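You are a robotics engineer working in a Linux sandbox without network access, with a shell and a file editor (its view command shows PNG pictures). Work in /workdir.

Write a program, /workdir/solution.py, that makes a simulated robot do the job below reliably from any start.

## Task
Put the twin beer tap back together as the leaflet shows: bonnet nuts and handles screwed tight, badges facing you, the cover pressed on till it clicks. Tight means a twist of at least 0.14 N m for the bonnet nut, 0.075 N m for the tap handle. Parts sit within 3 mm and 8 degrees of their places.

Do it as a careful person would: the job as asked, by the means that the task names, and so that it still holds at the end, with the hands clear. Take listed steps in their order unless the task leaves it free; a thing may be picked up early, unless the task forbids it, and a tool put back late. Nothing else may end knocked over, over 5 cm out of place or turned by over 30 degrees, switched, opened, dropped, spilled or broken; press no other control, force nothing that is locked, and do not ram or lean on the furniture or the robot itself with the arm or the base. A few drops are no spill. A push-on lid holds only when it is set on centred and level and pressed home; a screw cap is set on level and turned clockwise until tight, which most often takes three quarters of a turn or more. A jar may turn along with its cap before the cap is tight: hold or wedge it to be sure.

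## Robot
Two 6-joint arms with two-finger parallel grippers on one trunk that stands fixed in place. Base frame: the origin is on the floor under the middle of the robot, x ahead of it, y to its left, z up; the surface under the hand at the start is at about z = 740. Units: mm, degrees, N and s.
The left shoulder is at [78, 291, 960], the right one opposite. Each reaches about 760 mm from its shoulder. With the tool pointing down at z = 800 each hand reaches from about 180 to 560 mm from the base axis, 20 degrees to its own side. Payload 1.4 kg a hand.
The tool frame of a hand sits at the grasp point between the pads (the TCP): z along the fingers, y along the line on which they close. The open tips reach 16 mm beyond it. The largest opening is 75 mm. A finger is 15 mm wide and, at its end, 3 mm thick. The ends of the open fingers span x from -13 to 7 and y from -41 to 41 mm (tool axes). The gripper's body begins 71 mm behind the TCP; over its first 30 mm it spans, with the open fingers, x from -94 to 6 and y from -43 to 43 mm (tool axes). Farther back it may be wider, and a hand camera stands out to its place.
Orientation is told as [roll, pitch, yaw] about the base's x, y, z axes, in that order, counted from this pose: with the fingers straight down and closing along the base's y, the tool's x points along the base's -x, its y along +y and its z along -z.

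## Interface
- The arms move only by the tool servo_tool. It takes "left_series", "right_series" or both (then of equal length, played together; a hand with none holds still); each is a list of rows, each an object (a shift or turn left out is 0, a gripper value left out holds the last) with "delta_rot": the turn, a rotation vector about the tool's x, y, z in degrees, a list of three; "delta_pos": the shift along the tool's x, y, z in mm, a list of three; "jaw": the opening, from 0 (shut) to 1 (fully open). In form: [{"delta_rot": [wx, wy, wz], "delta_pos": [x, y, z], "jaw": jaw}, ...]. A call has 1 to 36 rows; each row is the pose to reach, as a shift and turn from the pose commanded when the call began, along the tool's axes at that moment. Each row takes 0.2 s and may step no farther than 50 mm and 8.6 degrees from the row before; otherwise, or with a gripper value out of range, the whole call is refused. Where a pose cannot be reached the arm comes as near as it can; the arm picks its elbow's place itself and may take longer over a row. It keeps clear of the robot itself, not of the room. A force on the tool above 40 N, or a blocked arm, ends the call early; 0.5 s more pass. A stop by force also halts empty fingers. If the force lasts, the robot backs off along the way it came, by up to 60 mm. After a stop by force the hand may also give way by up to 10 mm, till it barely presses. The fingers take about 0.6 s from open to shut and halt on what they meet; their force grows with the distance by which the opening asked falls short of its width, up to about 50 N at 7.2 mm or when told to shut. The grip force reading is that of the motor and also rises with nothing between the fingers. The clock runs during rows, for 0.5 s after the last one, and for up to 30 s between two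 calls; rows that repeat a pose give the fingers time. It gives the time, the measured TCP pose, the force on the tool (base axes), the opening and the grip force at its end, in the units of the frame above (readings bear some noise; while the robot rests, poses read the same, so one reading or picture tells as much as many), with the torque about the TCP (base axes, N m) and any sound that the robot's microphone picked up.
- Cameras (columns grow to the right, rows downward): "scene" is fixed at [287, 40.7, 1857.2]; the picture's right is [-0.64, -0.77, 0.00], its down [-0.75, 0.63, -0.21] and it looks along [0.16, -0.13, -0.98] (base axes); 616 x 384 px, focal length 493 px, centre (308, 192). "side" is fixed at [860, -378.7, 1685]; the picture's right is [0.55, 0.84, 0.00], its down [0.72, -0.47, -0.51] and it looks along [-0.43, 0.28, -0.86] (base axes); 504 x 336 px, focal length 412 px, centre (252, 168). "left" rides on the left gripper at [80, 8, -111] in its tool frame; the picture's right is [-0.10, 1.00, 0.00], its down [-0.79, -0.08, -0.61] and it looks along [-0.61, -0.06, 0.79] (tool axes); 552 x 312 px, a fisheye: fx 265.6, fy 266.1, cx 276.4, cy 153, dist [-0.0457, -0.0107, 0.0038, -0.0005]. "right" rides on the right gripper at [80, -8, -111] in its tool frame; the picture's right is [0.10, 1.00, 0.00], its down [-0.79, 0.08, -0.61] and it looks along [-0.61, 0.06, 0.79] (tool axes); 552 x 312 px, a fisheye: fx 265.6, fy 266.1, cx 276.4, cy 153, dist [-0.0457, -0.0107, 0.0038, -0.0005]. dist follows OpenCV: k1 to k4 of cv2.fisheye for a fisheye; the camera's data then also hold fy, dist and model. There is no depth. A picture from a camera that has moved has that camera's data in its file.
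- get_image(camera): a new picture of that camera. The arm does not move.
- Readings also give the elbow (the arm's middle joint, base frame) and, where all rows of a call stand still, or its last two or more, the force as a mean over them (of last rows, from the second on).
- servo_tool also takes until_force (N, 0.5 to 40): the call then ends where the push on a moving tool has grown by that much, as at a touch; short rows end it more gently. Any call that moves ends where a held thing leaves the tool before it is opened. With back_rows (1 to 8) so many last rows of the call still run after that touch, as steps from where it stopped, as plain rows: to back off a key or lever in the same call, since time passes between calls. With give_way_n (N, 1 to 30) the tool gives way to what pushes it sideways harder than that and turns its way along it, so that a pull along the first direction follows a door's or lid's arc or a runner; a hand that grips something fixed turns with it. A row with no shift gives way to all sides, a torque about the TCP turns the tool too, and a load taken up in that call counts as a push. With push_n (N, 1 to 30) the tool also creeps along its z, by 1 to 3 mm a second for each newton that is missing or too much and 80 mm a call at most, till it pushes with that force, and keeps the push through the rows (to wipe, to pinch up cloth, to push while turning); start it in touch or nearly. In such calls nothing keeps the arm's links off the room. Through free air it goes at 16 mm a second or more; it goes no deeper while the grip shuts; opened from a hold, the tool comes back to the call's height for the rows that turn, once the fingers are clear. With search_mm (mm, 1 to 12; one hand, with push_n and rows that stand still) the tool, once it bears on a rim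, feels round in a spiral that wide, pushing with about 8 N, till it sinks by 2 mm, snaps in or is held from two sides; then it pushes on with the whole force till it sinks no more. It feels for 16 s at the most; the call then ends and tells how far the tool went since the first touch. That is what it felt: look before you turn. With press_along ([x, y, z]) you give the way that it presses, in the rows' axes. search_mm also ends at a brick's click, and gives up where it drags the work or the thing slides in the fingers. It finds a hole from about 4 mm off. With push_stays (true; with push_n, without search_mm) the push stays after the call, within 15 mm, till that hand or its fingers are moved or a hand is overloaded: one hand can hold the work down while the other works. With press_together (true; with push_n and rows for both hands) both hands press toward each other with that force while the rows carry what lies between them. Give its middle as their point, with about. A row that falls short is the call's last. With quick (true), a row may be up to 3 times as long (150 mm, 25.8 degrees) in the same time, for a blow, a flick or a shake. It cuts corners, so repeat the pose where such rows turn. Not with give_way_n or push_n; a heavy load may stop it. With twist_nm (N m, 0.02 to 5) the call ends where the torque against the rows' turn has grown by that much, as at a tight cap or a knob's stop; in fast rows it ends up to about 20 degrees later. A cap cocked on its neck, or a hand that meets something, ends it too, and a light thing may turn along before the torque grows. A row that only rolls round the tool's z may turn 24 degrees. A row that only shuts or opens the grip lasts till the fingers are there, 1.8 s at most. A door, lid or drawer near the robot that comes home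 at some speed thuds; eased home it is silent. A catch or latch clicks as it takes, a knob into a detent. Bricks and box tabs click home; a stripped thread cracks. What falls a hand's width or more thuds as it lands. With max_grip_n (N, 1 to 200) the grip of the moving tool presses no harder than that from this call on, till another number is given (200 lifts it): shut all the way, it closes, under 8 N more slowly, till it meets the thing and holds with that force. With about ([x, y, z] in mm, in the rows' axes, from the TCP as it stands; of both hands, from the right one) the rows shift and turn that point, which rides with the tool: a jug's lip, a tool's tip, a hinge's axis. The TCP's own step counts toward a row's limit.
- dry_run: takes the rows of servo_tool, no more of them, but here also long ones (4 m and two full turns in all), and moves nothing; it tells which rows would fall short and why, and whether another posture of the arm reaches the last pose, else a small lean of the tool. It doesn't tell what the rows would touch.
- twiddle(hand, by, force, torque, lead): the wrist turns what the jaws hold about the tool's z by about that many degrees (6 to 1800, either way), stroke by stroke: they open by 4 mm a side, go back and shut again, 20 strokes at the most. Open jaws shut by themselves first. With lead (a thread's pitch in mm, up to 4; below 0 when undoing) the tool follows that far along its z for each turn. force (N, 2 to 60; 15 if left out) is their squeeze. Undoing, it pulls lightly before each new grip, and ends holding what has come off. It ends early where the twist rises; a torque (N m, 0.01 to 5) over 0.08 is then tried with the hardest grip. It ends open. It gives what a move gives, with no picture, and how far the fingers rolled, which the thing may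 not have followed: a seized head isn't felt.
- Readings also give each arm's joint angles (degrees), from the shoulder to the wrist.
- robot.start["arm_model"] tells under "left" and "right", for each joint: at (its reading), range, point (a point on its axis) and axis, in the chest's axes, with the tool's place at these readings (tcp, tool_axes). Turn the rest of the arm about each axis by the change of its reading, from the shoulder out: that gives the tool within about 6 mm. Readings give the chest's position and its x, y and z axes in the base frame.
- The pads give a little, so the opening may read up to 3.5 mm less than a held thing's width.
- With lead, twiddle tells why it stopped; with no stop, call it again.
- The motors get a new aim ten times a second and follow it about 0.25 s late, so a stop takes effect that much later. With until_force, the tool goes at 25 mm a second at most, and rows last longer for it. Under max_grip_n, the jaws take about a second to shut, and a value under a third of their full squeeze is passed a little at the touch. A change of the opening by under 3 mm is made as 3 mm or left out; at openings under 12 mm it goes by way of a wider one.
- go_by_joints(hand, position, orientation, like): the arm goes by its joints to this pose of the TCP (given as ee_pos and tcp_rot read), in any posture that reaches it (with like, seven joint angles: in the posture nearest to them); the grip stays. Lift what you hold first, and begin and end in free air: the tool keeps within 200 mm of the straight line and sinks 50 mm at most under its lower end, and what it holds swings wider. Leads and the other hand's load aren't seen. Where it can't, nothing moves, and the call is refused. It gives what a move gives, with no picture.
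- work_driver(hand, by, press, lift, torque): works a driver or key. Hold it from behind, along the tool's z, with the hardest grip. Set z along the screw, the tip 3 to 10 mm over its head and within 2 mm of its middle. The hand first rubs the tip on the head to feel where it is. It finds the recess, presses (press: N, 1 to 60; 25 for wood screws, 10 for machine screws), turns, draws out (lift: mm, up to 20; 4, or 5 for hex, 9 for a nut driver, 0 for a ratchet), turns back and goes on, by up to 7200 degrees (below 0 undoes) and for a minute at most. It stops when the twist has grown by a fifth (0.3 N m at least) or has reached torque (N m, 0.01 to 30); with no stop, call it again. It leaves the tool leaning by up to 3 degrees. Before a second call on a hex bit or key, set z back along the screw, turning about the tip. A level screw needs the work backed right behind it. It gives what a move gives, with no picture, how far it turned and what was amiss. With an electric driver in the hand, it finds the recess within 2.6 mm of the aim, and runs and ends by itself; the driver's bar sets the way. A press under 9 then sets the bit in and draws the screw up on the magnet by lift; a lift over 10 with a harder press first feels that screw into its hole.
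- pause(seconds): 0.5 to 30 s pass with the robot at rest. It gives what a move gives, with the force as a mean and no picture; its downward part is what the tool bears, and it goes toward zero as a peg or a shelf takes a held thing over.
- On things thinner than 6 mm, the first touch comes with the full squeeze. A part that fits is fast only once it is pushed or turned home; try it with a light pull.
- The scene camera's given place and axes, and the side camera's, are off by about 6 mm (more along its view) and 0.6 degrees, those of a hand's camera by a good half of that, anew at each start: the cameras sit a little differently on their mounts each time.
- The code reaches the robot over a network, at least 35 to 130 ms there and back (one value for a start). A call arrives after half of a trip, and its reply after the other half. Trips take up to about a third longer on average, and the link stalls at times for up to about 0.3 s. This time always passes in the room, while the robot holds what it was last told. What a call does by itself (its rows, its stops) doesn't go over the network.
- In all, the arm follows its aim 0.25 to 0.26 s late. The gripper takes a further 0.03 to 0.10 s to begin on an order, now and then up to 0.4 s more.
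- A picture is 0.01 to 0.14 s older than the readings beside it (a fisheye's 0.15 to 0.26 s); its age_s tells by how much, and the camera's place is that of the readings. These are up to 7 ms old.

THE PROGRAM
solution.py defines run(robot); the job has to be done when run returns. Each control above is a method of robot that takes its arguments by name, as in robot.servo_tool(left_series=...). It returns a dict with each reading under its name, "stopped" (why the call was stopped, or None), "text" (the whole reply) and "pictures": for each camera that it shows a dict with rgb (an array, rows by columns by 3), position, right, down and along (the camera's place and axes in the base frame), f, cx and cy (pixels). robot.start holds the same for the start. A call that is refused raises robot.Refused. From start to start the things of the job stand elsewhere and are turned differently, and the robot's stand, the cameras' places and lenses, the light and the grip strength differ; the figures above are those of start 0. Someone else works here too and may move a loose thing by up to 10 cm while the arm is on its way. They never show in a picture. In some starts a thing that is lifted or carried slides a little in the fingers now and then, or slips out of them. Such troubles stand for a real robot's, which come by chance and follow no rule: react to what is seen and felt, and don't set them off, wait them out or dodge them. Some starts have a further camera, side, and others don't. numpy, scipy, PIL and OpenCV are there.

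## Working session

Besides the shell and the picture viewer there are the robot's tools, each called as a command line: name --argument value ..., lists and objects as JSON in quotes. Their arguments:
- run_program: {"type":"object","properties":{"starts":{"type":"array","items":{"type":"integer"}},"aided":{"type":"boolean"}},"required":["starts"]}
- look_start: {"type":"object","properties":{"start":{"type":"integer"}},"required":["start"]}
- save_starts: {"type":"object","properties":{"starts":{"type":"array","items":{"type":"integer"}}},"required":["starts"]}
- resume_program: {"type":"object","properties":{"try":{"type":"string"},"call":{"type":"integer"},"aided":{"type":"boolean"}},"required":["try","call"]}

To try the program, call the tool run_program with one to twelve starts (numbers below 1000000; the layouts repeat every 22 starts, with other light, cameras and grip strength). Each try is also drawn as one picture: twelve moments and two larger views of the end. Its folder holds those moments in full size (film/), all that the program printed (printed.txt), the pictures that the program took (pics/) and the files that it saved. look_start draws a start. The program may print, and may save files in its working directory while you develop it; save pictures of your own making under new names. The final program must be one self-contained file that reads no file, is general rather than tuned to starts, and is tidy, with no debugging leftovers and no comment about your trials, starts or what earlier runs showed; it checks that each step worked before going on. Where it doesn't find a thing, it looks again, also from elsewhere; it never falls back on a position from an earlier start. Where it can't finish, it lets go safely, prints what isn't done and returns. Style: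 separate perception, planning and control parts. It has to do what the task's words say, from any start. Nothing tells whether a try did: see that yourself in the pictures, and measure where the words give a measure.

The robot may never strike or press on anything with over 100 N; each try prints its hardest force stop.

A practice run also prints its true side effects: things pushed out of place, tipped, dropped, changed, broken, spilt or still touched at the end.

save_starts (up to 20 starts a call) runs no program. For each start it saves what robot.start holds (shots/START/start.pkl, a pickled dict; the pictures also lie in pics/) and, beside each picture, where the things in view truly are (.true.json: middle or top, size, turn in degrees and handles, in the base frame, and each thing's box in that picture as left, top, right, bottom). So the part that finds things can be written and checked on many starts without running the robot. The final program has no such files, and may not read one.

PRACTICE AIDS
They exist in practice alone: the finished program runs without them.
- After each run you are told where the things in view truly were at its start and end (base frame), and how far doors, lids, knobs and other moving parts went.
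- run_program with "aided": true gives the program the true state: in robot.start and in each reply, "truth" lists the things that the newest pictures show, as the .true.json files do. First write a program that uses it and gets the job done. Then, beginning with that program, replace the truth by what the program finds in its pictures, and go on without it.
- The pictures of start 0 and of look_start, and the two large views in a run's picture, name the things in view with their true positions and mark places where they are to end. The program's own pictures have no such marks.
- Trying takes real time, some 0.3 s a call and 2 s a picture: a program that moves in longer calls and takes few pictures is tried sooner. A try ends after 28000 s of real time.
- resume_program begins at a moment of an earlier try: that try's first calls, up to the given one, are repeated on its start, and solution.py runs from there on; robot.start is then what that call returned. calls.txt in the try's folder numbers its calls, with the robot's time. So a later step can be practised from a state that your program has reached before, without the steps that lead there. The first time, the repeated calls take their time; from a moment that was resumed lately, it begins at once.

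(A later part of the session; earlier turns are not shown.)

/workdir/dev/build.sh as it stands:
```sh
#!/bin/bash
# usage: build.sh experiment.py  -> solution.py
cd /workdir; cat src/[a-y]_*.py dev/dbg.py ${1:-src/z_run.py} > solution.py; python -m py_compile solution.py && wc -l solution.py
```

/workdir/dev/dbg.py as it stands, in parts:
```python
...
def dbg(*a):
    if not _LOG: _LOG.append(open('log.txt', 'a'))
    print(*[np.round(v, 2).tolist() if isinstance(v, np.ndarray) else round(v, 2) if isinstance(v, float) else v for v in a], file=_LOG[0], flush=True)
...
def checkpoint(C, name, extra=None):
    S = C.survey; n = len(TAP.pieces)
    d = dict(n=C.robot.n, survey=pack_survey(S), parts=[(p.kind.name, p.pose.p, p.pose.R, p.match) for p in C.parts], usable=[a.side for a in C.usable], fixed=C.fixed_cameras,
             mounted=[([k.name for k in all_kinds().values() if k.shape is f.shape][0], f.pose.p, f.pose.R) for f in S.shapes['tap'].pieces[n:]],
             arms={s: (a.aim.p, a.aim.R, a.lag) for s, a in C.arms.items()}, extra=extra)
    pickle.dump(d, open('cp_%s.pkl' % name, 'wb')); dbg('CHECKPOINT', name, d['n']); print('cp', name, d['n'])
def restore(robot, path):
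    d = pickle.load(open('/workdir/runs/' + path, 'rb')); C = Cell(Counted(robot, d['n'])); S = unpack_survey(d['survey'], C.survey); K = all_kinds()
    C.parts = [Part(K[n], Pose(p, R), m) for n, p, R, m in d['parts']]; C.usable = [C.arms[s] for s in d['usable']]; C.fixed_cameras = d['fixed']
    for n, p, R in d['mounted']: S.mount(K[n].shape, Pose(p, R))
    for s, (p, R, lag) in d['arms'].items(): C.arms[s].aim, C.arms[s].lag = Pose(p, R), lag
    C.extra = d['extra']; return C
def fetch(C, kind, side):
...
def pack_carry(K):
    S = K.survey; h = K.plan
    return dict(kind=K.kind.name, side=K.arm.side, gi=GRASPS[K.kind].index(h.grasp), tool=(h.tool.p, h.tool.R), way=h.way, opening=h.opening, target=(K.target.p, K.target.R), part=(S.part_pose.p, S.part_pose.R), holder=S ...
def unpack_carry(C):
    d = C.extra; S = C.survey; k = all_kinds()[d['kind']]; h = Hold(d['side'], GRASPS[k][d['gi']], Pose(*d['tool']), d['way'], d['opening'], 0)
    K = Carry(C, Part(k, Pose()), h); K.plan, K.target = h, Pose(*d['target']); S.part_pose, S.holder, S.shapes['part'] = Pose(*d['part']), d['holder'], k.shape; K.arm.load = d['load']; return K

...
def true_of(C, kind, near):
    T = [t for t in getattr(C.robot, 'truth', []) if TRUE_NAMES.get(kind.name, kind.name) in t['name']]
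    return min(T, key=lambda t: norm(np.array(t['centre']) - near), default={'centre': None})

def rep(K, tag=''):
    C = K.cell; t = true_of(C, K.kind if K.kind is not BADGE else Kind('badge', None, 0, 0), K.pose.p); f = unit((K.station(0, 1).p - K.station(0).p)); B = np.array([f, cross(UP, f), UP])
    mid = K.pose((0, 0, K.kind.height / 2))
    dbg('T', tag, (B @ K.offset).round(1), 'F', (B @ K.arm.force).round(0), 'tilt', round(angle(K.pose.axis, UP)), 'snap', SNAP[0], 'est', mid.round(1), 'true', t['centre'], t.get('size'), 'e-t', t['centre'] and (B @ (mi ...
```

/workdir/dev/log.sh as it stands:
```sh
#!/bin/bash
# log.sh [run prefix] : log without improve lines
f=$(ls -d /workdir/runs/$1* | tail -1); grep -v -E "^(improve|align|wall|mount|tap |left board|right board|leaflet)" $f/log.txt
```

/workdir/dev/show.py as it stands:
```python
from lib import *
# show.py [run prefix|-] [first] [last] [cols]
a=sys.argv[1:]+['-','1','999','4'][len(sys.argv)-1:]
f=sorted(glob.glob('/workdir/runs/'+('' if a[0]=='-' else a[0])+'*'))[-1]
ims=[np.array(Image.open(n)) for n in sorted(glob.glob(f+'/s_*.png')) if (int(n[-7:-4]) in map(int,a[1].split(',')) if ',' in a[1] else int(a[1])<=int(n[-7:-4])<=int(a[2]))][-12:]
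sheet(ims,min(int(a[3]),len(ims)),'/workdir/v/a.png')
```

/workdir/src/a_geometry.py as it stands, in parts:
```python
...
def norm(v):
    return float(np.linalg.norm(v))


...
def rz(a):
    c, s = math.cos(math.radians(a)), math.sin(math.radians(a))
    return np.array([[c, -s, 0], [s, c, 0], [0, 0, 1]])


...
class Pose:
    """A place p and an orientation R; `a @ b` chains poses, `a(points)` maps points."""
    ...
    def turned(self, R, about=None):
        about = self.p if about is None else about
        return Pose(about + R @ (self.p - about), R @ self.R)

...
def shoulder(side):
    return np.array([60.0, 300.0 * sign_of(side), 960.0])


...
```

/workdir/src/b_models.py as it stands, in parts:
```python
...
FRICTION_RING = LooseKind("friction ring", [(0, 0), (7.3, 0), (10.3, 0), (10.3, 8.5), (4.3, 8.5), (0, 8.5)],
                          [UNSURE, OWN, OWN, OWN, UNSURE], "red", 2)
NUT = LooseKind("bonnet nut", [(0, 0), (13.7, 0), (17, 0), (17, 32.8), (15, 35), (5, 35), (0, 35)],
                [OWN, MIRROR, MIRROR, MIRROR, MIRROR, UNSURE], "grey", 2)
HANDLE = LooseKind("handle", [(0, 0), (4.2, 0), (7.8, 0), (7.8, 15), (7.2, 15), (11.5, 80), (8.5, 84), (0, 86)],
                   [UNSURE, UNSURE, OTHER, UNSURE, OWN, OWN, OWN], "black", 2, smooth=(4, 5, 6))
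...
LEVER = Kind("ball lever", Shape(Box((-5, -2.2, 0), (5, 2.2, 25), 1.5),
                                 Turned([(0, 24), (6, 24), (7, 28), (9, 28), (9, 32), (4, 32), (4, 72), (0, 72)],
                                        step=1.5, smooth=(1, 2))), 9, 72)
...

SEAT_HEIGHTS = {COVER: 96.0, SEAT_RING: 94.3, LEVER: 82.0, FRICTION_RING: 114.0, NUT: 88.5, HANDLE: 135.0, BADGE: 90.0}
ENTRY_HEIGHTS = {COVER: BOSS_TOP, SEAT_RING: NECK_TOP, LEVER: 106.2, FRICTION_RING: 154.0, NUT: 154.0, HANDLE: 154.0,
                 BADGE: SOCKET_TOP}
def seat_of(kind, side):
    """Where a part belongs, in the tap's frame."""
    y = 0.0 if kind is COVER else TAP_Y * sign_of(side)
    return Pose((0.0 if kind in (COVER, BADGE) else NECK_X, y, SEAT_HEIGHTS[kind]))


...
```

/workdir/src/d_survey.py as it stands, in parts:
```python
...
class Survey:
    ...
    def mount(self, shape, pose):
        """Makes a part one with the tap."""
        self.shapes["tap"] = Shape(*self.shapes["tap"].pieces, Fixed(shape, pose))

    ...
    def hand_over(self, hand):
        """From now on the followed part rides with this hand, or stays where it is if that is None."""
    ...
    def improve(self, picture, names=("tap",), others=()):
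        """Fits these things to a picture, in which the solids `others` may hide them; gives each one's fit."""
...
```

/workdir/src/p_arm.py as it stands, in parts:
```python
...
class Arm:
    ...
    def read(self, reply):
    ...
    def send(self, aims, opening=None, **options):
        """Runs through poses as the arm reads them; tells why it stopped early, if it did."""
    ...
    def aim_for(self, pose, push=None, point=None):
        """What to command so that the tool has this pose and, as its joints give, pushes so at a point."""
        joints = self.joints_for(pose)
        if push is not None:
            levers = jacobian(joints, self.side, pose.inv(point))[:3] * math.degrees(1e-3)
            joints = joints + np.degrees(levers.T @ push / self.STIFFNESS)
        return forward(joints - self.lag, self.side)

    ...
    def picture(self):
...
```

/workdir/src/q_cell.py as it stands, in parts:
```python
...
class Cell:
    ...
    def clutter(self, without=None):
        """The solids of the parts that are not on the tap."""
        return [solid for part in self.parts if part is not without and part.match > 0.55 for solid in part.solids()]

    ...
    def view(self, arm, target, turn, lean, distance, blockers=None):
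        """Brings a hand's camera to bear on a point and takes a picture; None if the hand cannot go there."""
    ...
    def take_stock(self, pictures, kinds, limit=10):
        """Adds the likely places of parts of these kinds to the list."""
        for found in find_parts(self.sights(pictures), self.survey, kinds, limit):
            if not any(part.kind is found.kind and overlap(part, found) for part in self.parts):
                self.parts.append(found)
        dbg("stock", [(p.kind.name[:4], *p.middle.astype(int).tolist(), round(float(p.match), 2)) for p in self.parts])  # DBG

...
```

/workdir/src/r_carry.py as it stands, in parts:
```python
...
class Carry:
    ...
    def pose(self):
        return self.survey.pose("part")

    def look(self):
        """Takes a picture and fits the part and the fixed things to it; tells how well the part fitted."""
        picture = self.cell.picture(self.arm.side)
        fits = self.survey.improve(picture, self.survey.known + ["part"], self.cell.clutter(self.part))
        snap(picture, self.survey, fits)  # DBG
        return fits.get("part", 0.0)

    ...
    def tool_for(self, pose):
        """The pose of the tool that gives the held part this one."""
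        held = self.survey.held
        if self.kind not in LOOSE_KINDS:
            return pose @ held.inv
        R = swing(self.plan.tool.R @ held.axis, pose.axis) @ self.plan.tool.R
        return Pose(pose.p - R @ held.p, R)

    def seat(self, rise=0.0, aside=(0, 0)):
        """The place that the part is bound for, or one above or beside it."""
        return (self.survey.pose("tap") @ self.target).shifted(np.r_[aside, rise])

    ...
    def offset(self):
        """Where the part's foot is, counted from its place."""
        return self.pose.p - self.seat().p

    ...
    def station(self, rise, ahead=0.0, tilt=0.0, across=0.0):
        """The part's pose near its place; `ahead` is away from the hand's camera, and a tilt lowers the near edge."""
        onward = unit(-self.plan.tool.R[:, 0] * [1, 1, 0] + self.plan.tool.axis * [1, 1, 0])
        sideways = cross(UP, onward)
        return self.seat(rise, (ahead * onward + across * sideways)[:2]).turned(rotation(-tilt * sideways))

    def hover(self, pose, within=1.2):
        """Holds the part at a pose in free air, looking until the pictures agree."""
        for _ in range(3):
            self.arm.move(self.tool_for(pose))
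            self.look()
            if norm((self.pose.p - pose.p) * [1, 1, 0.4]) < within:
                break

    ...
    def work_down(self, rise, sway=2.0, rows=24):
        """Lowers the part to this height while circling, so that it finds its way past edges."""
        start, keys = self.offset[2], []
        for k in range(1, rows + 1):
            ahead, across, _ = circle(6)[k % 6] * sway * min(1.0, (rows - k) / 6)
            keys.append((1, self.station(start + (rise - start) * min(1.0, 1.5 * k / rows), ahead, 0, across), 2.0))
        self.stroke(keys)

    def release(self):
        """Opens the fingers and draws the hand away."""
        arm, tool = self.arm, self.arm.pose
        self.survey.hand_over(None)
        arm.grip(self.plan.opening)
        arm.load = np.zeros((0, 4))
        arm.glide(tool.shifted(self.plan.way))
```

```bash
cd /workdir; dev/log.sh | grep -E "^T|CHECK|plan|Error|heard|stopped"| cut -c1-250; cd dev; python show.py - 1 99 4
```

```text
T in [0.1, 0.4, -0.4] F [-5.0, 0.0, 2.0] tilt 0 snap 4 est [455.8, 62.7, 839.8] true [456.0, 61.0, 841.0] [18.0, 18.0, 12.0] e-t [-1.0, 1.4, -1.2] size -0.009
T free [-0.6, 0.4, -0.2] F [-0.0, -1.0, -3.0] tilt 0 snap 5 est [455.3, 63.1, 840.0] true [457.0, 60.0, 839.0] [18.0, 18.0, 12.0] e-t [-3.0, 1.8, 1.0] size -0.016
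CHECKPOINT f 135
plan 0.73 left 20.0 20.0 22 [0.0, 0.0, 45.0]
T brought [-16.0, 2.3, 28.9] F [-5.0, 1.0, -2.0] tilt 4 snap 9 est [443.4, 69.0, 886.8] true [445.0, 66.0, 886.0] [18.0, 18.0, 72.0] e-t [-2.6, 2.3, 0.8] size -0.012
CHECKPOINT g 155
T in [-0.9, -0.8, 18.7] F [-6.0, 1.0, -1.0] tilt 1 snap 11 est [454.7, 61.6, 876.7] true [456.0, 59.0, 876.0] [18.0, 18.0, 72.0] e-t [-2.1, 2.0, 0.7] size -0.013
T 10 [0.2, 1.8, 11.4] F [-0.0, 1.0, 1.0] tilt 1 snap 12 est [456.4, 63.8, 869.4] true [458.0, 61.0, 869.0] [18.0, 18.0, 72.0] e-t [-2.5, 2.1, 0.4] size -0.014
T 4 [0.1, 0.3, 2.3] F [-2.0, 1.0, -1.0] tilt 0 snap 13 est [455.9, 62.6, 860.3] true [457.0, 60.0, 860.0] [18.0, 18.0, 72.0] e-t [-2.0, 2.1, 0.3] size -0.014
T -2 [0.2, 0.3, -2.9] F [5.0, 0.0, 1.0] tilt 0 snap 14 est [456.0, 62.6, 855.1] true [457.0, 60.0, 855.0] [18.0, 18.0, 72.0] e-t [-1.8, 2.1, 0.1] size -0.015
T -6 [0.8, -0.3, -3.1] F [-5.0, 2.0, 2.0] tilt 1 snap 15 est [456.0, 61.9, 854.9] true [457.0, 60.0, 855.0] [18.0, 18.0, 72.0] e-t [-1.6, 1.4, -0.1] size -0.015
T free [0.1, -0.3, -2.5] F [-1.0, 0.0, -1.0] tilt 1 snap 16 est [455.4, 62.1, 855.5] true [457.0, 60.0, 855.0] [18.0, 18.0, 72.0] e-t [-2.3, 1.4, 0.5] size -0.021
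CHECKPOINT h 172
```

View /workdir/v/a.png

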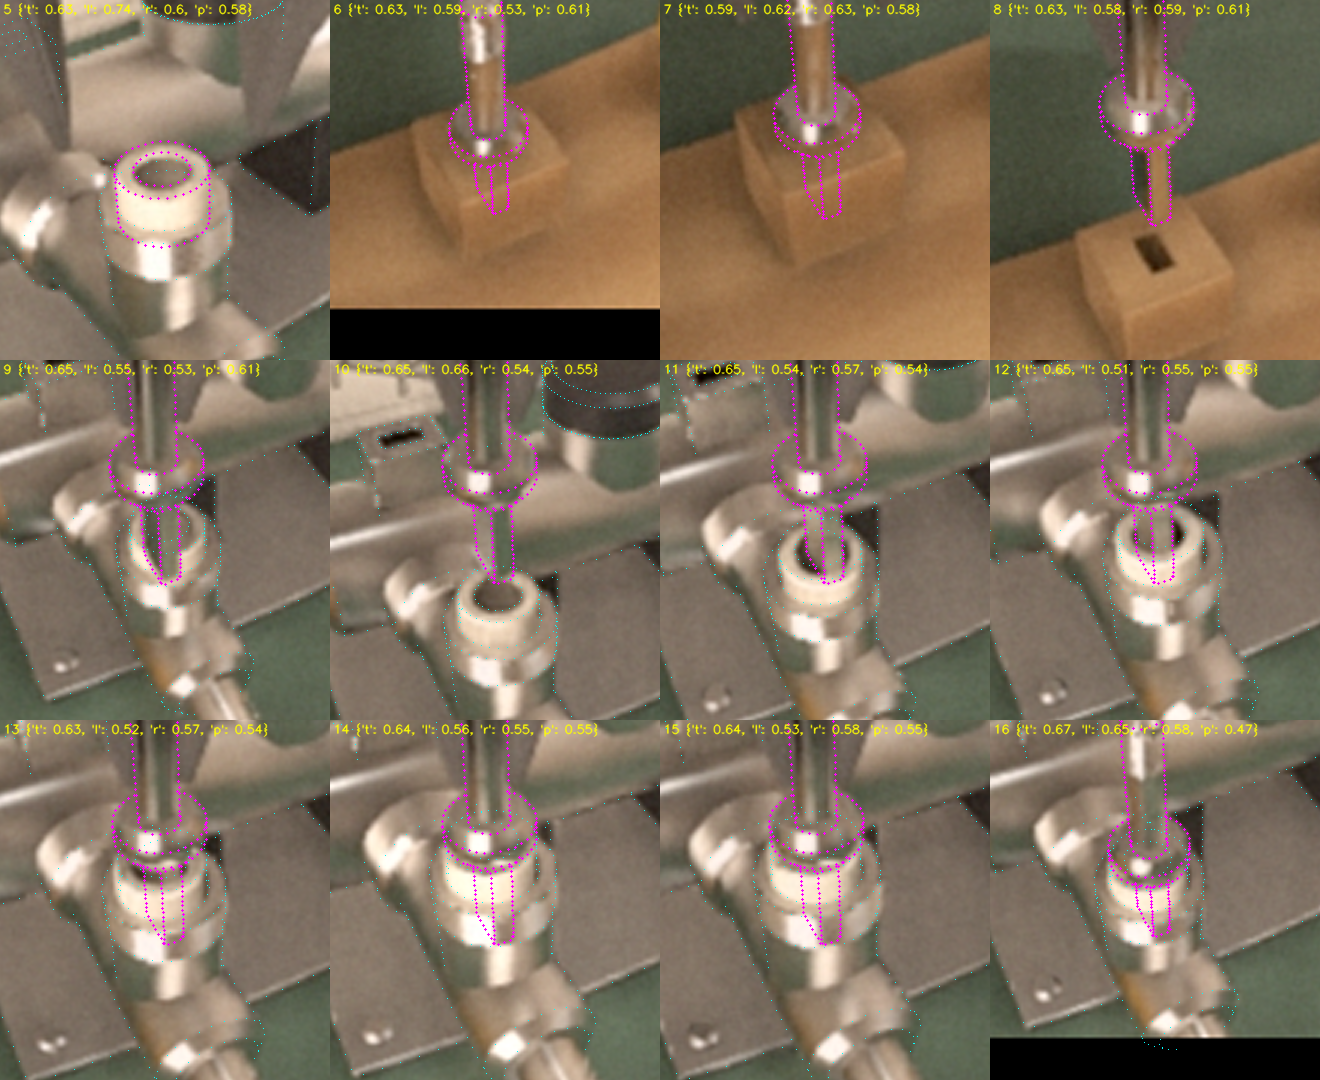

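```bash
cd /workdir
python - <<'E'
s=open('src/b_models.py').read()
s=s.replace("SEAT_RING: 94.3, LEVER: 82.0, FRICTION_RING: 114.0","SEAT_RING: 93.2, LEVER: 79.2, FRICTION_RING: 110.0").replace("LEVER: 106.2, FRICTION_RING: 154.0, NUT: 154.0, HANDLE: 154.0","LEVER: 105.0, FRICTION_RING: 151.2, NUT: 151.2, HANDLE: 151.2")
open('src/b_models.py','w').write(s)
s=open('dev/dbg.py').read()
s=s.replace("    for n, p, R in d['mounted']: S.mount(K[n].shape, Pose(p, R))","    for n, p, R in d['mounted']: S.mount(K[n].shape, Pose((p[0], p[1], SEAT_HEIGHTS[K[n]]), R))")
open('dev/dbg.py','w').write(s)
E
cat > dev/x3.py <<'E'
def run(robot):
    C=restore(robot,'037_start3/cp_h.pkl');S=C.survey;S.mount(LEVER.shape,seat_of(LEVER,'left'))
    K=fetch(C,FRICTION_RING,'left');a=K.arm;rep(K,'brought');checkpoint(C,'i',pack_carry(K))
    K.hover(K.station(46),1.2);rep(K,'hover')
    for r in(30,10,2,-3):
        K.work_down(r);K.look();rep(K,r)
    K.release();K.look();rep(K,'free');S.mount(K.kind.shape,K.target);checkpoint(C,'j')
    K=fetch(C,NUT,'left');a=K.arm;rep(K,'brought');checkpoint(C,'k',pack_carry(K))
    K.hover(K.station(67),1.2);rep(K,'hover')
    for r in(40,22,10,4,-2):
        K.work_down(r);K.look();rep(K,r)
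    checkpoint(C,'l',pack_carry(K))
E
dev/build.sh dev/x3.py
```

```text
1998 solution.py
```

resume_program --try "037_start3" --call 172 --aided true

```text
start 3: the program crashed; ended at 312 s after 47 calls; force stops 0; side effects: none; picture: runs/038_start3/film.png
truly, at the start (base frame, mm): seat ring middle [608.0, 162.0, 746.0], turned 105.0 degrees; ball lever middle [498.0, 267.0, 788.0], turned -91.0 degrees; friction ring middle [347.0, 169.0, 744.0], turned 82.0 degrees; beer badge middle [496.0, 192.0, 783.0], turned -91.0 degrees; seat ring middle [327.0, 22.0, 746.0], turned 138.0 degrees; ball lever middle [417.0, -335.0, 788.0], turned -115.0 degrees; friction ring middle [586.0, -77.0, 744.0], turned 100.0 degrees; water badge middle [450.0, -267.0, 783.0], turned -115.0 degrees; bonnet nut middle [365.0, 105.0, 757.0], turned 31.0 degrees; tap handle middle [303.0, 207.0, 751.0], turned -25.0 degrees; bonnet nut middle [407.0, -107.0, 757.0], turned -2.0 degrees; tap handle middle [301.0, -265.0, 756.0], turned -140.0 degrees; manifold cover middle [262.0, -84.0, 747.0], turned -165.0 degrees; parts board middle [458.0, 267.0, 759.0], turned -91.0 degrees; parts board middle [381.0, -317.0, 759.0], turned -115.0 degrees
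truly, at the end (base frame, mm): seat ring middle [457.0, 60.0, 839.0], turned 58.0 degrees; ball lever middle [457.0, 61.0, 855.0], turned -90.0 degrees; friction ring middle [456.0, 61.0, 858.0], turned 81.0 degrees; beer badge middle [496.0, 191.0, 783.0], turned -91.0 degrees; seat ring middle [327.0, 22.0, 746.0], turned 138.0 degrees; ball lever middle [417.0, -335.0, 788.0], turned -115.0 degrees; friction ring middle [586.0, -77.0, 744.0], turned 100.0 degrees; water badge middle [450.0, -267.0, 783.0], turned -115.0 degrees; bonnet nut middle [305.0, 152.0, 757.0], turned 34.0 degrees; tap handle middle [303.0, 207.0, 751.0], turned -25.0 degrees; bonnet nut middle [407.0, -107.0, 757.0], turned -2.0 degrees; tap handle middle [301.0, -265.0, 756.0], turned -140.0 degrees; manifold cover middle [532.0, -10.0, 843.0], turned -116.0 degrees; parts board middle [458.0, 267.0, 759.0], turned -91.0 degrees; parts board middle [381.0, -317.0, 759.0], turned -115.0 degrees
cp i 192
cp j 211
Traceback (most recent call last):
  File "solution.py", line 1994, in run
    K=fetch(C,NUT,'left');a=K.arm;rep(K,'brought');checkpoint(C,'k',pack_carry(K))
  File "solution.py", line 1970, in fetch
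    K = Carry(C, part, pick); K.take(pics); K.bring(place); return K
                              ~~~~~~^^^^^^
  File "solution.py", line 1811, in take
    raise Trouble("the %s is no longer where it was" % part.kind.name)
<run_path>.Trouble: the bonnet nut is no longer where it was
```

```bash
cd /workdir; dev/log.sh | grep -E "^T|CHECK|plan|Error|heard|stopped|measure|inspect"| cut -c1-250; cd dev; python show.py - 1 99 4
```

```text
measure friction ring [(1, -173, 0.88, 0.82), (3, -155, 0.88, 0.82), (89, 169, 0.82, 0.57), (180, 23, 0.86, 0.63), (176, 41, 0.86, 0.64), (91, -20, 0.72, 0.48)]
inspect friction ring [345.64, 170.85, 744.22] 0.61 0.85
measure handle [(87, 156, 0.87, 0.77), (87, 156, 0.88, 0.77)]
measure bonnet nut [(0, 149, 0.9, 0.68), (90, 62, 0.8, 0.37), (1, 132, 0.89, 0.68), (90, -110, 0.64, 0.35), (179, -33, 0.89, 0.58)]
measure seat ring [(54, -22, 0.63, 0.65), (90, -121, 0.56, 0.52), (1, 131, -0.09, 0.6)]
measure cover [(1, 2, 0.36, 0.27), (39, -71, 0.21, 0.25)]
plan 0.79 left 10.49 10.0 34.6 [0.0, 0.0, 45.0]
T brought [-11.5, 1.2, 47.6] F [-7.0, 0.0, -2.0] tilt 5 snap 4 est [446.6, 69.1, 901.9] true [448.0, 67.0, 902.0] [21.0, 21.0, 9.0] e-t [-2.3, 1.1, -0.1] size -0.001
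CHECKPOINT i 192
T hover [-1.1, -0.4, 45.6] F [9.0, -0.0, 1.0] tilt 0 snap 7 est [454.6, 62.7, 899.9] true [455.0, 60.0, 900.0] [21.0, 21.0, 9.0] e-t [-1.7, 2.1, -0.1] size -0.003
T 30 [-2.3, 0.6, 28.5] F [4.0, -0.0, 2.0] tilt 0 snap 8 est [454.0, 64.2, 882.8] true [455.0, 62.0, 883.0] [21.0, 21.0, 9.0] e-t [-2.0, 1.4, -0.2] size -0.003
T 10 [-2.6, -0.3, 11.1] F [2.0, 0.0, 1.0] tilt 0 snap 9 est [453.3, 63.6, 865.3] true [454.0, 61.0, 866.0] [21.0, 21.0, 9.0] e-t [-1.9, 1.9, -0.7] size -0.003
T 2 [-2.0, 0.6, 4.4] F [-5.0, -0.0, 1.0] tilt 0 snap 10 est [454.2, 64.1, 858.6] true [455.0, 62.0, 859.0] [21.0, 21.0, 9.0] e-t [-1.8, 1.4, -0.4] size -0.004
T -3 [-1.9, 0.8, 4.0] F [-4.0, -1.0, 8.0] tilt 1 snap 11 est [454.3, 64.3, 858.2] true [456.0, 62.0, 858.0] [21.0, 21.0, 9.0] e-t [-2.6, 1.1, 0.2] size -0.004
T free [-0.8, 0.8, 3.0] F [-1.0, 0.0, -2.0] tilt 1 snap 12 est [455.3, 63.7, 857.3] true [456.0, 61.0, 858.0] [21.0, 21.0, 9.0] e-t [-1.9, 2.0, -0.7] size 0.003
CHECKPOINT j 211
measure bonnet nut [(1, 80, 0.91, 0.66), (88, 79, 0.79, 0.37), (1, 80, 0.91, 0.67), (91, -98, 0.65, 0.39), (179, -40, 0.89, 0.52)]
inspect bonnet nut [363.1, 107.68, 757.63] 0.54 0.79
plan 0.92 left 20.19 20.0 48.0 [0.0, 0.0, 45.0]
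```

```bash
cd /workdir; sed -i 's/FRICTION_RING: 110.0/FRICTION_RING: 113.8/' src/b_models.py; cat >> dev/dbg.py <<'E'
_fetch = fetch
def fetch(C, kind, side):
    while True:
        try: return _fetch(C, kind, side)
        except Trouble as e:
            dbg('TROUBLE', e); near = C.survey.pose('part').p; C.parts = [p for p in C.parts if not (p.kind is kind and norm(p.pose.p - near) < 30)]
            arm = min(C.usable, key=lambda a: norm(near - shoulder(a.side))); pics = []
            for turn in (-20, 20):
                pics += itertools.islice(filter(None, (C.view(arm, near, turn, l, d) for d in (300, 360) for l in (10, 20, 0, 30))), 1)
            for p in pics: C.survey.improve(p, C.survey.known, C.clutter())
            C.take_stock(pics + [C.picture(c) for c in C.fixed_cameras], [kind])
E
cat > dev/x3.py <<'E'
def run(robot):
    C=restore(robot,'038_start3/cp_j.pkl');S=C.survey
    K=fetch(C,NUT,'left');a=K.arm;rep(K,'brought');checkpoint(C,'k',pack_carry(K))
    K.hover(K.station(67),1.2);rep(K,'hover')
    for r in(40,22,10,4,-2):
        K.work_down(r);K.look();rep(K,r)
    checkpoint(C,'l',pack_carry(K))
E
dev/build.sh dev/x3.py
```

```text
2004 solution.py
```

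resume_program --try "038_start3" --call 211 --aided true

```text
start 3: the program ran to its end; ended at 382 s after 50 calls; force stops 0; side effects: tap bonnet0 is still touched; picture: runs/039_start3/film.png
truly, at the start (base frame, mm): seat ring middle [608.0, 162.0, 746.0], turned 105.0 degrees; ball lever middle [498.0, 267.0, 788.0], turned -91.0 degrees; friction ring middle [347.0, 169.0, 744.0], turned 82.0 degrees; beer badge middle [496.0, 192.0, 783.0], turned -91.0 degrees; seat ring middle [327.0, 22.0, 746.0], turned 138.0 degrees; ball lever middle [417.0, -335.0, 788.0], turned -115.0 degrees; friction ring middle [586.0, -77.0, 744.0], turned 100.0 degrees; water badge middle [450.0, -267.0, 783.0], turned -115.0 degrees; bonnet nut middle [365.0, 105.0, 757.0], turned 31.0 degrees; tap handle middle [303.0, 207.0, 751.0], turned -25.0 degrees; bonnet nut middle [407.0, -107.0, 757.0], turned -2.0 degrees; tap handle middle [301.0, -265.0, 756.0], turned -140.0 degrees; manifold cover middle [262.0, -84.0, 747.0], turned -165.0 degrees; parts board middle [458.0, 267.0, 759.0], turned -91.0 degrees; parts board middle [381.0, -317.0, 759.0], turned -115.0 degrees
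truly, at the end (base frame, mm): ball lever middle [455.0, 62.0, 855.0], turned -90.0 degrees; beer badge middle [496.0, 191.0, 783.0], turned -91.0 degrees; seat ring middle [327.0, 22.0, 746.0], turned 138.0 degrees; ball lever middle [417.0, -335.0, 788.0], turned -115.0 degrees; friction ring middle [586.0, -77.0, 744.0], turned 100.0 degrees; water badge middle [450.0, -267.0, 783.0], turned -115.0 degrees; bonnet nut middle [453.0, 64.0, 855.0], turned 54.0 degrees; tap handle middle [303.0, 207.0, 751.0], turned -25.0 degrees; bonnet nut middle [407.0, -107.0, 757.0], turned -2.0 degrees; tap handle middle [301.0, -265.0, 756.0], turned -140.0 degrees; manifold cover middle [532.0, -10.0, 843.0], turned -116.0 degrees; parts board middle [458.0, 267.0, 759.0], turned -91.0 degrees; parts board middle [381.0, -317.0, 759.0], turned -115.0 degrees; leaflet middle [797.0, -82.0, 873.0], turned -88.0 degrees
cp k 244
cp l 261
```

```bash
cd /workdir; dev/log.sh | grep -E "^T|CHECK|plan|Error|heard|stopped|stock|inspect"| cut -c1-250; cd dev; python show.py - 1 99 4
```

```text
inspect bonnet nut [362.98, 107.76, 757.66] 0.59 0.8
plan 0.91 left 20.52 20.0 48.0 [0.0, 0.0, 45.0]
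TROUBLE the bonnet nut is no longer where it was
stock [('badg', 494, 194, 783, 1.0), ('ball', 416, -331, 788, 1.0), ('badg', 448, -264, 783, 1.0), ('bonn', 405, -105, 757, 0.95), ('hand', 301, 209, 750, 0.82), ('hand', 286, -245, 756, 0.79), ('seat', 324, 24, 747, 0.72), ('fric', 583, -76, 747, 0.
inspect bonnet nut [302.85, 155.06, 757.67] 0.86 0.78
plan 0.85 left 10.61 10.0 48.0 [0.0, 0.0, 45.0]
T brought [-10.3, -3.4, 70.7] F [-5.0, -1.0, -2.0] tilt 4 snap 5 est [446.1, 64.2, 916.7] true [447.0, 62.0, 917.0] [34.0, 34.0, 35.0] e-t [-1.9, 1.4, -0.3] size 0.008
CHECKPOINT k 244
T hover [0.4, -0.7, 68.3] F [3.0, -1.0, 0.0] tilt 0 snap 7 est [455.7, 61.8, 914.3] true [456.0, 60.0, 915.0] [34.0, 34.0, 35.0] e-t [-1.1, 1.4, -0.7] size 0.008
T 40 [-3.3, 2.6, 37.8] F [-3.0, 1.0, -2.0] tilt 0 snap 8 est [454.2, 66.6, 883.8] true [454.0, 64.0, 884.0] [34.0, 34.0, 35.0] e-t [-1.1, 2.3, -0.2] size 0.008
T 22 [-4.3, 0.9, 20.8] F [-4.0, 1.0, -2.0] tilt 0 snap 9 est [452.4, 65.6, 866.8] true [453.0, 63.0, 867.0] [34.0, 34.0, 35.0] e-t [-1.8, 1.9, -0.2] size 0.008
T 10 [-4.1, 1.8, 8.9] F [-4.0, 0.0, -2.0] tilt 0 snap 10 est [452.9, 66.4, 854.9] true [453.0, 64.0, 856.0] [34.0, 34.0, 35.0] e-t [-1.3, 2.0, -1.1] size 0.008
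T 4 [-4.2, 1.8, 8.8] F [-0.0, -1.0, 6.0] tilt 1 snap 11 est [452.7, 66.4, 854.7] true [453.0, 64.0, 856.0] [34.0, 34.0, 35.0] e-t [-1.4, 1.9, -1.3] size 0.008
T -2 [-4.0, 1.9, 8.6] F [-5.0, 1.0, 13.0] tilt 1 snap 12 est [452.9, 66.4, 854.6] true [453.0, 64.0, 855.0] [34.0, 34.0, 35.0] e-t [-1.3, 2.0, -0.4] size 0.008
CHECKPOINT l 261
```

View /workdir/v/a.png

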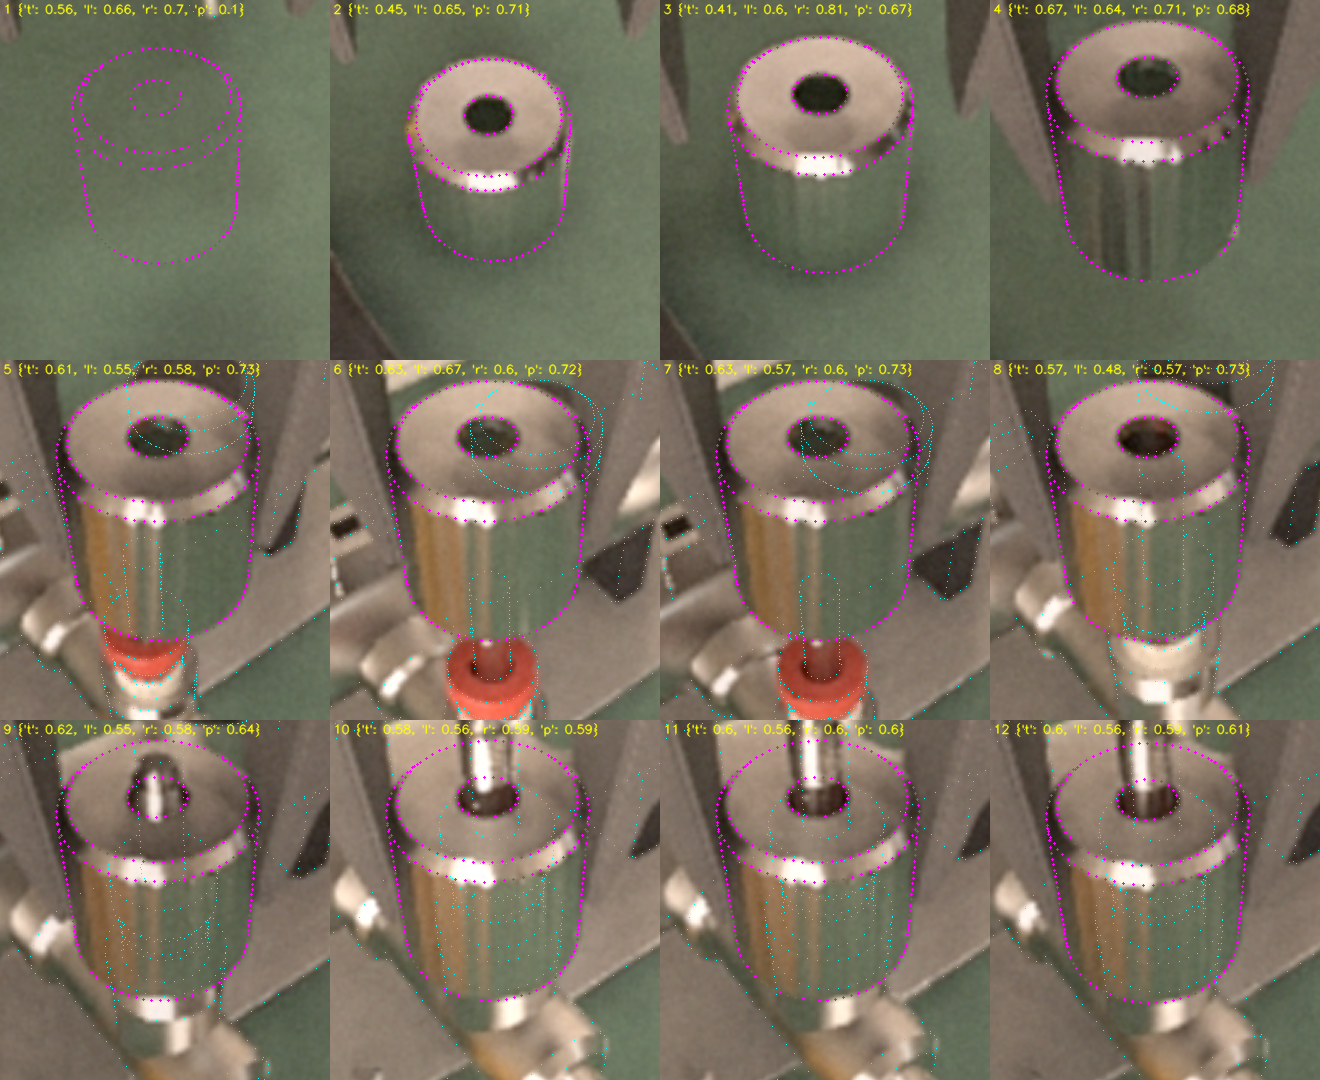

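```bash
cd /workdir
sed -i 's/ahead, 0, across), 2.0))/ahead, 0, across), 0.0))/' src/r_carry.py
cat > dev/x3.py <<'E'
def run(robot):
    C=restore(robot,'039_start3/cp_l.pkl');S=C.survey;K=unpack_carry(C);a=K.arm
    def rep2(tag):
        t=true_of(C,K.kind,K.pose.p);dbg('T',tag,K.offset.round(1),'F',a.force,'T',a.torque,'w',a.width,'true',t['centre'],{k:v for k,v in t.items() if k not in('name','centre','size','box')})
    K.hover(K.station(13),1.2);rep(K,'hover')
    for r in(5,1):
        K.work_down(r);K.look();rep(K,r)
    checkpoint(C,'m',pack_carry(K))
    now=0
    for k in range(14):
        z=K.offset[2]-1.5;T=K.tool_for(K.seat(z));c=K.seat().p
        arc=lambda u,v:[a.aim_for(T.turned(rz(t),c)) for t in np.linspace(u,v,max(2,math.ceil(abs(u-v)/7)+1))]
        a.send(arc(now,-40)+arc(-40,-40),0,max_grip_n=12);K.look();rep2(k)
        S.hand_over(None);a.send(arc(-40,40),44);S.hand_over(a.side);now=40
E
dev/build.sh dev/x3.py
```

```text
2011 solution.py
```

resume_program --try "039_start3" --call 261 --aided true

```text
start 3: the program ran to its end; ended at 506 s after 54 calls; force stops 0; side effects: tap lever0 is still touched; picture: runs/040_start3/film.png
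truly, at the start (base frame, mm): seat ring middle [608.0, 162.0, 746.0], turned 105.0 degrees; ball lever middle [498.0, 267.0, 788.0], turned -91.0 degrees; friction ring middle [347.0, 169.0, 744.0], turned 82.0 degrees; beer badge middle [496.0, 192.0, 783.0], turned -91.0 degrees; seat ring middle [327.0, 22.0, 746.0], turned 138.0 degrees; ball lever middle [417.0, -335.0, 788.0], turned -115.0 degrees; friction ring middle [586.0, -77.0, 744.0], turned 100.0 degrees; water badge middle [450.0, -267.0, 783.0], turned -115.0 degrees; bonnet nut middle [365.0, 105.0, 757.0], turned 31.0 degrees; tap handle middle [303.0, 207.0, 751.0], turned -25.0 degrees; bonnet nut middle [407.0, -107.0, 757.0], turned -2.0 degrees; tap handle middle [301.0, -265.0, 756.0], turned -140.0 degrees; manifold cover middle [262.0, -84.0, 747.0], turned -165.0 degrees; parts board middle [458.0, 267.0, 759.0], turned -91.0 degrees; parts board middle [381.0, -317.0, 759.0], turned -115.0 degrees
truly, at the end (base frame, mm): ball lever middle [457.0, 59.0, 855.0], turned -86.0 degrees; beer badge middle [496.0, 191.0, 783.0], turned -91.0 degrees; seat ring middle [327.0, 22.0, 746.0], turned 138.0 degrees; ball lever middle [417.0, -335.0, 788.0], turned -115.0 degrees; friction ring middle [586.0, -77.0, 744.0], turned 100.0 degrees; water badge middle [450.0, -267.0, 783.0], turned -115.0 degrees; bonnet nut middle [457.0, 60.0, 852.0], turned -68.0 degrees; tap handle middle [303.0, 207.0, 751.0], turned -25.0 degrees; bonnet nut middle [407.0, -107.0, 757.0], turned -2.0 degrees; tap handle middle [301.0, -265.0, 756.0], turned -140.0 degrees; manifold cover middle [532.0, -10.0, 843.0], turned -116.0 degrees; parts board middle [458.0, 267.0, 759.0], turned -91.0 degrees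; parts board middle [381.0, -317.0, 759.0], turned -115.0 degrees; leaflet middle [797.0, -82.0, 873.0], turned -88.0 degrees
cp m 273
```

```bash
cd /workdir; dev/log.sh | grep -E "^T|CHECK|plan|Error|heard|stopped|stock|inspect"| cut -c1-250
```

```text
T hover [-0.9, -1.0, 11.9] F [-1.0, 0.0, -1.0] tilt 0 snap 3 est [454.4, 62.3, 857.9] true [455.0, 60.0, 859.0] [34.0, 34.0, 35.0] e-t [-1.6, 1.7, -1.1] size 0.008
T 5 [1.1, 0.0, 7.0] F [-1.0, 1.0, 3.0] tilt 0 snap 4 est [456.6, 62.2, 853.0] true [457.0, 60.0, 854.0] [34.0, 34.0, 35.0] e-t [-1.5, 1.7, -1.0] size 0.008
T 1 [1.2, -0.0, 6.9] F [-6.0, 0.0, 7.0] tilt 1 snap 5 est [456.6, 62.2, 852.9] true [457.0, 60.0, 854.0] [34.0, 34.0, 35.0] e-t [-1.5, 1.7, -1.1] size 0.008
CHECKPOINT m 273
T 0 [0.4, -1.0, 6.4] F [4.0, -2.6, 6.0] T [-0.05, -0.01, 0.05] w 33.4 true [457.0, 60.0, 853.0] {'yaw': 12.0, 'tilt': 0, 'foot_top_z': [836.0, 871.0]}
T 1 [0.8, -2.4, 4.8] F [6.2, -3.5, 1.6] T [0.06, 0.04, 0.07] w 33.0 true [457.0, 60.0, 853.0] {'yaw': -59.0, 'tilt': 0, 'foot_top_z': [836.0, 871.0]}
T 2 [0.7, -5.0, 2.4] F [-5.9, 1.9, 0.1] T [-0.17, 0.05, 0.07] w 33.7 true [457.0, 60.0, 853.0] {'yaw': -130.0, 'tilt': 0, 'foot_top_z': [835.0, 870.0]}
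T 3 [-7.2, -7.4, 0.7] F [0.6, -2.9, 1.0] T [-0.09, 0.09, 0.07] w 33.2 true [457.0, 60.0, 853.0] {'yaw': 162.0, 'tilt': 0, 'foot_top_z': [835.0, 870.0]}
T 4 [-10.7, -3.8, -0.7] F [-5.3, -0.7, 1.5] T [-0.08, 0.03, 0.07] w 33.7 true [457.0, 60.0, 852.0] {'yaw': 107.0, 'tilt': 0, 'foot_top_z': [835.0, 870.0]}
T 5 [-7.9, -0.5, -2.3] F [-3.5, 1.1, 1.2] T [-0.11, 0.12, 0.06] w 33.4 true [457.0, 60.0, 852.0] {'yaw': 75.0, 'tilt': 0, 'foot_top_z': [835.0, 870.0]}
T 6 [-3.5, -2.5, -5.6] F [-0.9, -0.4, 0.0] T [-0.06, 0.09, 0.07] w 32.8 true [457.0, 60.0, 852.0] {'yaw': 14.0, 'tilt': 0, 'foot_top_z': [834.0, 869.0]}
T 7 [-5.5, -3.2, -7.2] F [5.0, -3.0, 3.3] T [0.0, 0.08, 0.05] w 32.6 true [457.0, 60.0, 852.0] {'yaw': -53.0, 'tilt': 0, 'foot_top_z': [834.0, 869.0]}
T 8 [-4.6, -6.7, -9.3] F [-6.0, 1.1, 0.4] T [-0.04, -0.07, 0.12] w 29.7 true [457.0, 60.0, 851.0] {'yaw': -114.0, 'tilt': 0, 'foot_top_z': [834.0, 869.0]}
T 9 [10.1, -11.1, -8.4] F [0.4, -1.0, -0.9] T [0.02, 0.0, 0.03] w 0.0 true [457.0, 60.0, 852.0] {'yaw': -84.0, 'tilt': 0, 'foot_top_z': [834.0, 869.0]}
T 10 [12.3, -15.9, -7.1] F [6.2, -5.0, -0.2] T [0.02, 0.05, 0.03] w 0.0 true [457.0, 60.0, 852.0] {'yaw': -67.0, 'tilt': 0, 'foot_top_z': [834.0, 869.0]}
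T 11 [-0.8, 5.9, -7.9] F [-3.6, 2.2, -0.3] T [0.01, -0.09, 0.05] w 0.0 true [457.0, 60.0, 852.0] {'yaw': -73.0, 'tilt': 0, 'foot_top_z': [834.0, 869.0]}
T 12 [-0.5, 1.8, -7.9] F [-2.2, 2.5, -0.6] T [0.01, -0.03, 0.01] w 0.0 true [457.0, 60.0, 852.0] {'yaw': -68.0, 'tilt': 0, 'foot_top_z': [834.0, 869.0]}
T 13 [-1.8, 3.0, -9.2] F [0.7, 0.0, 0.0] T [0.02, 0.03, 0.04] w 0.0 true [457.0, 60.0, 852.0] {'yaw': -68.0, 'tilt': 0, 'foot_top_z': [834.0, 869.0]}
```

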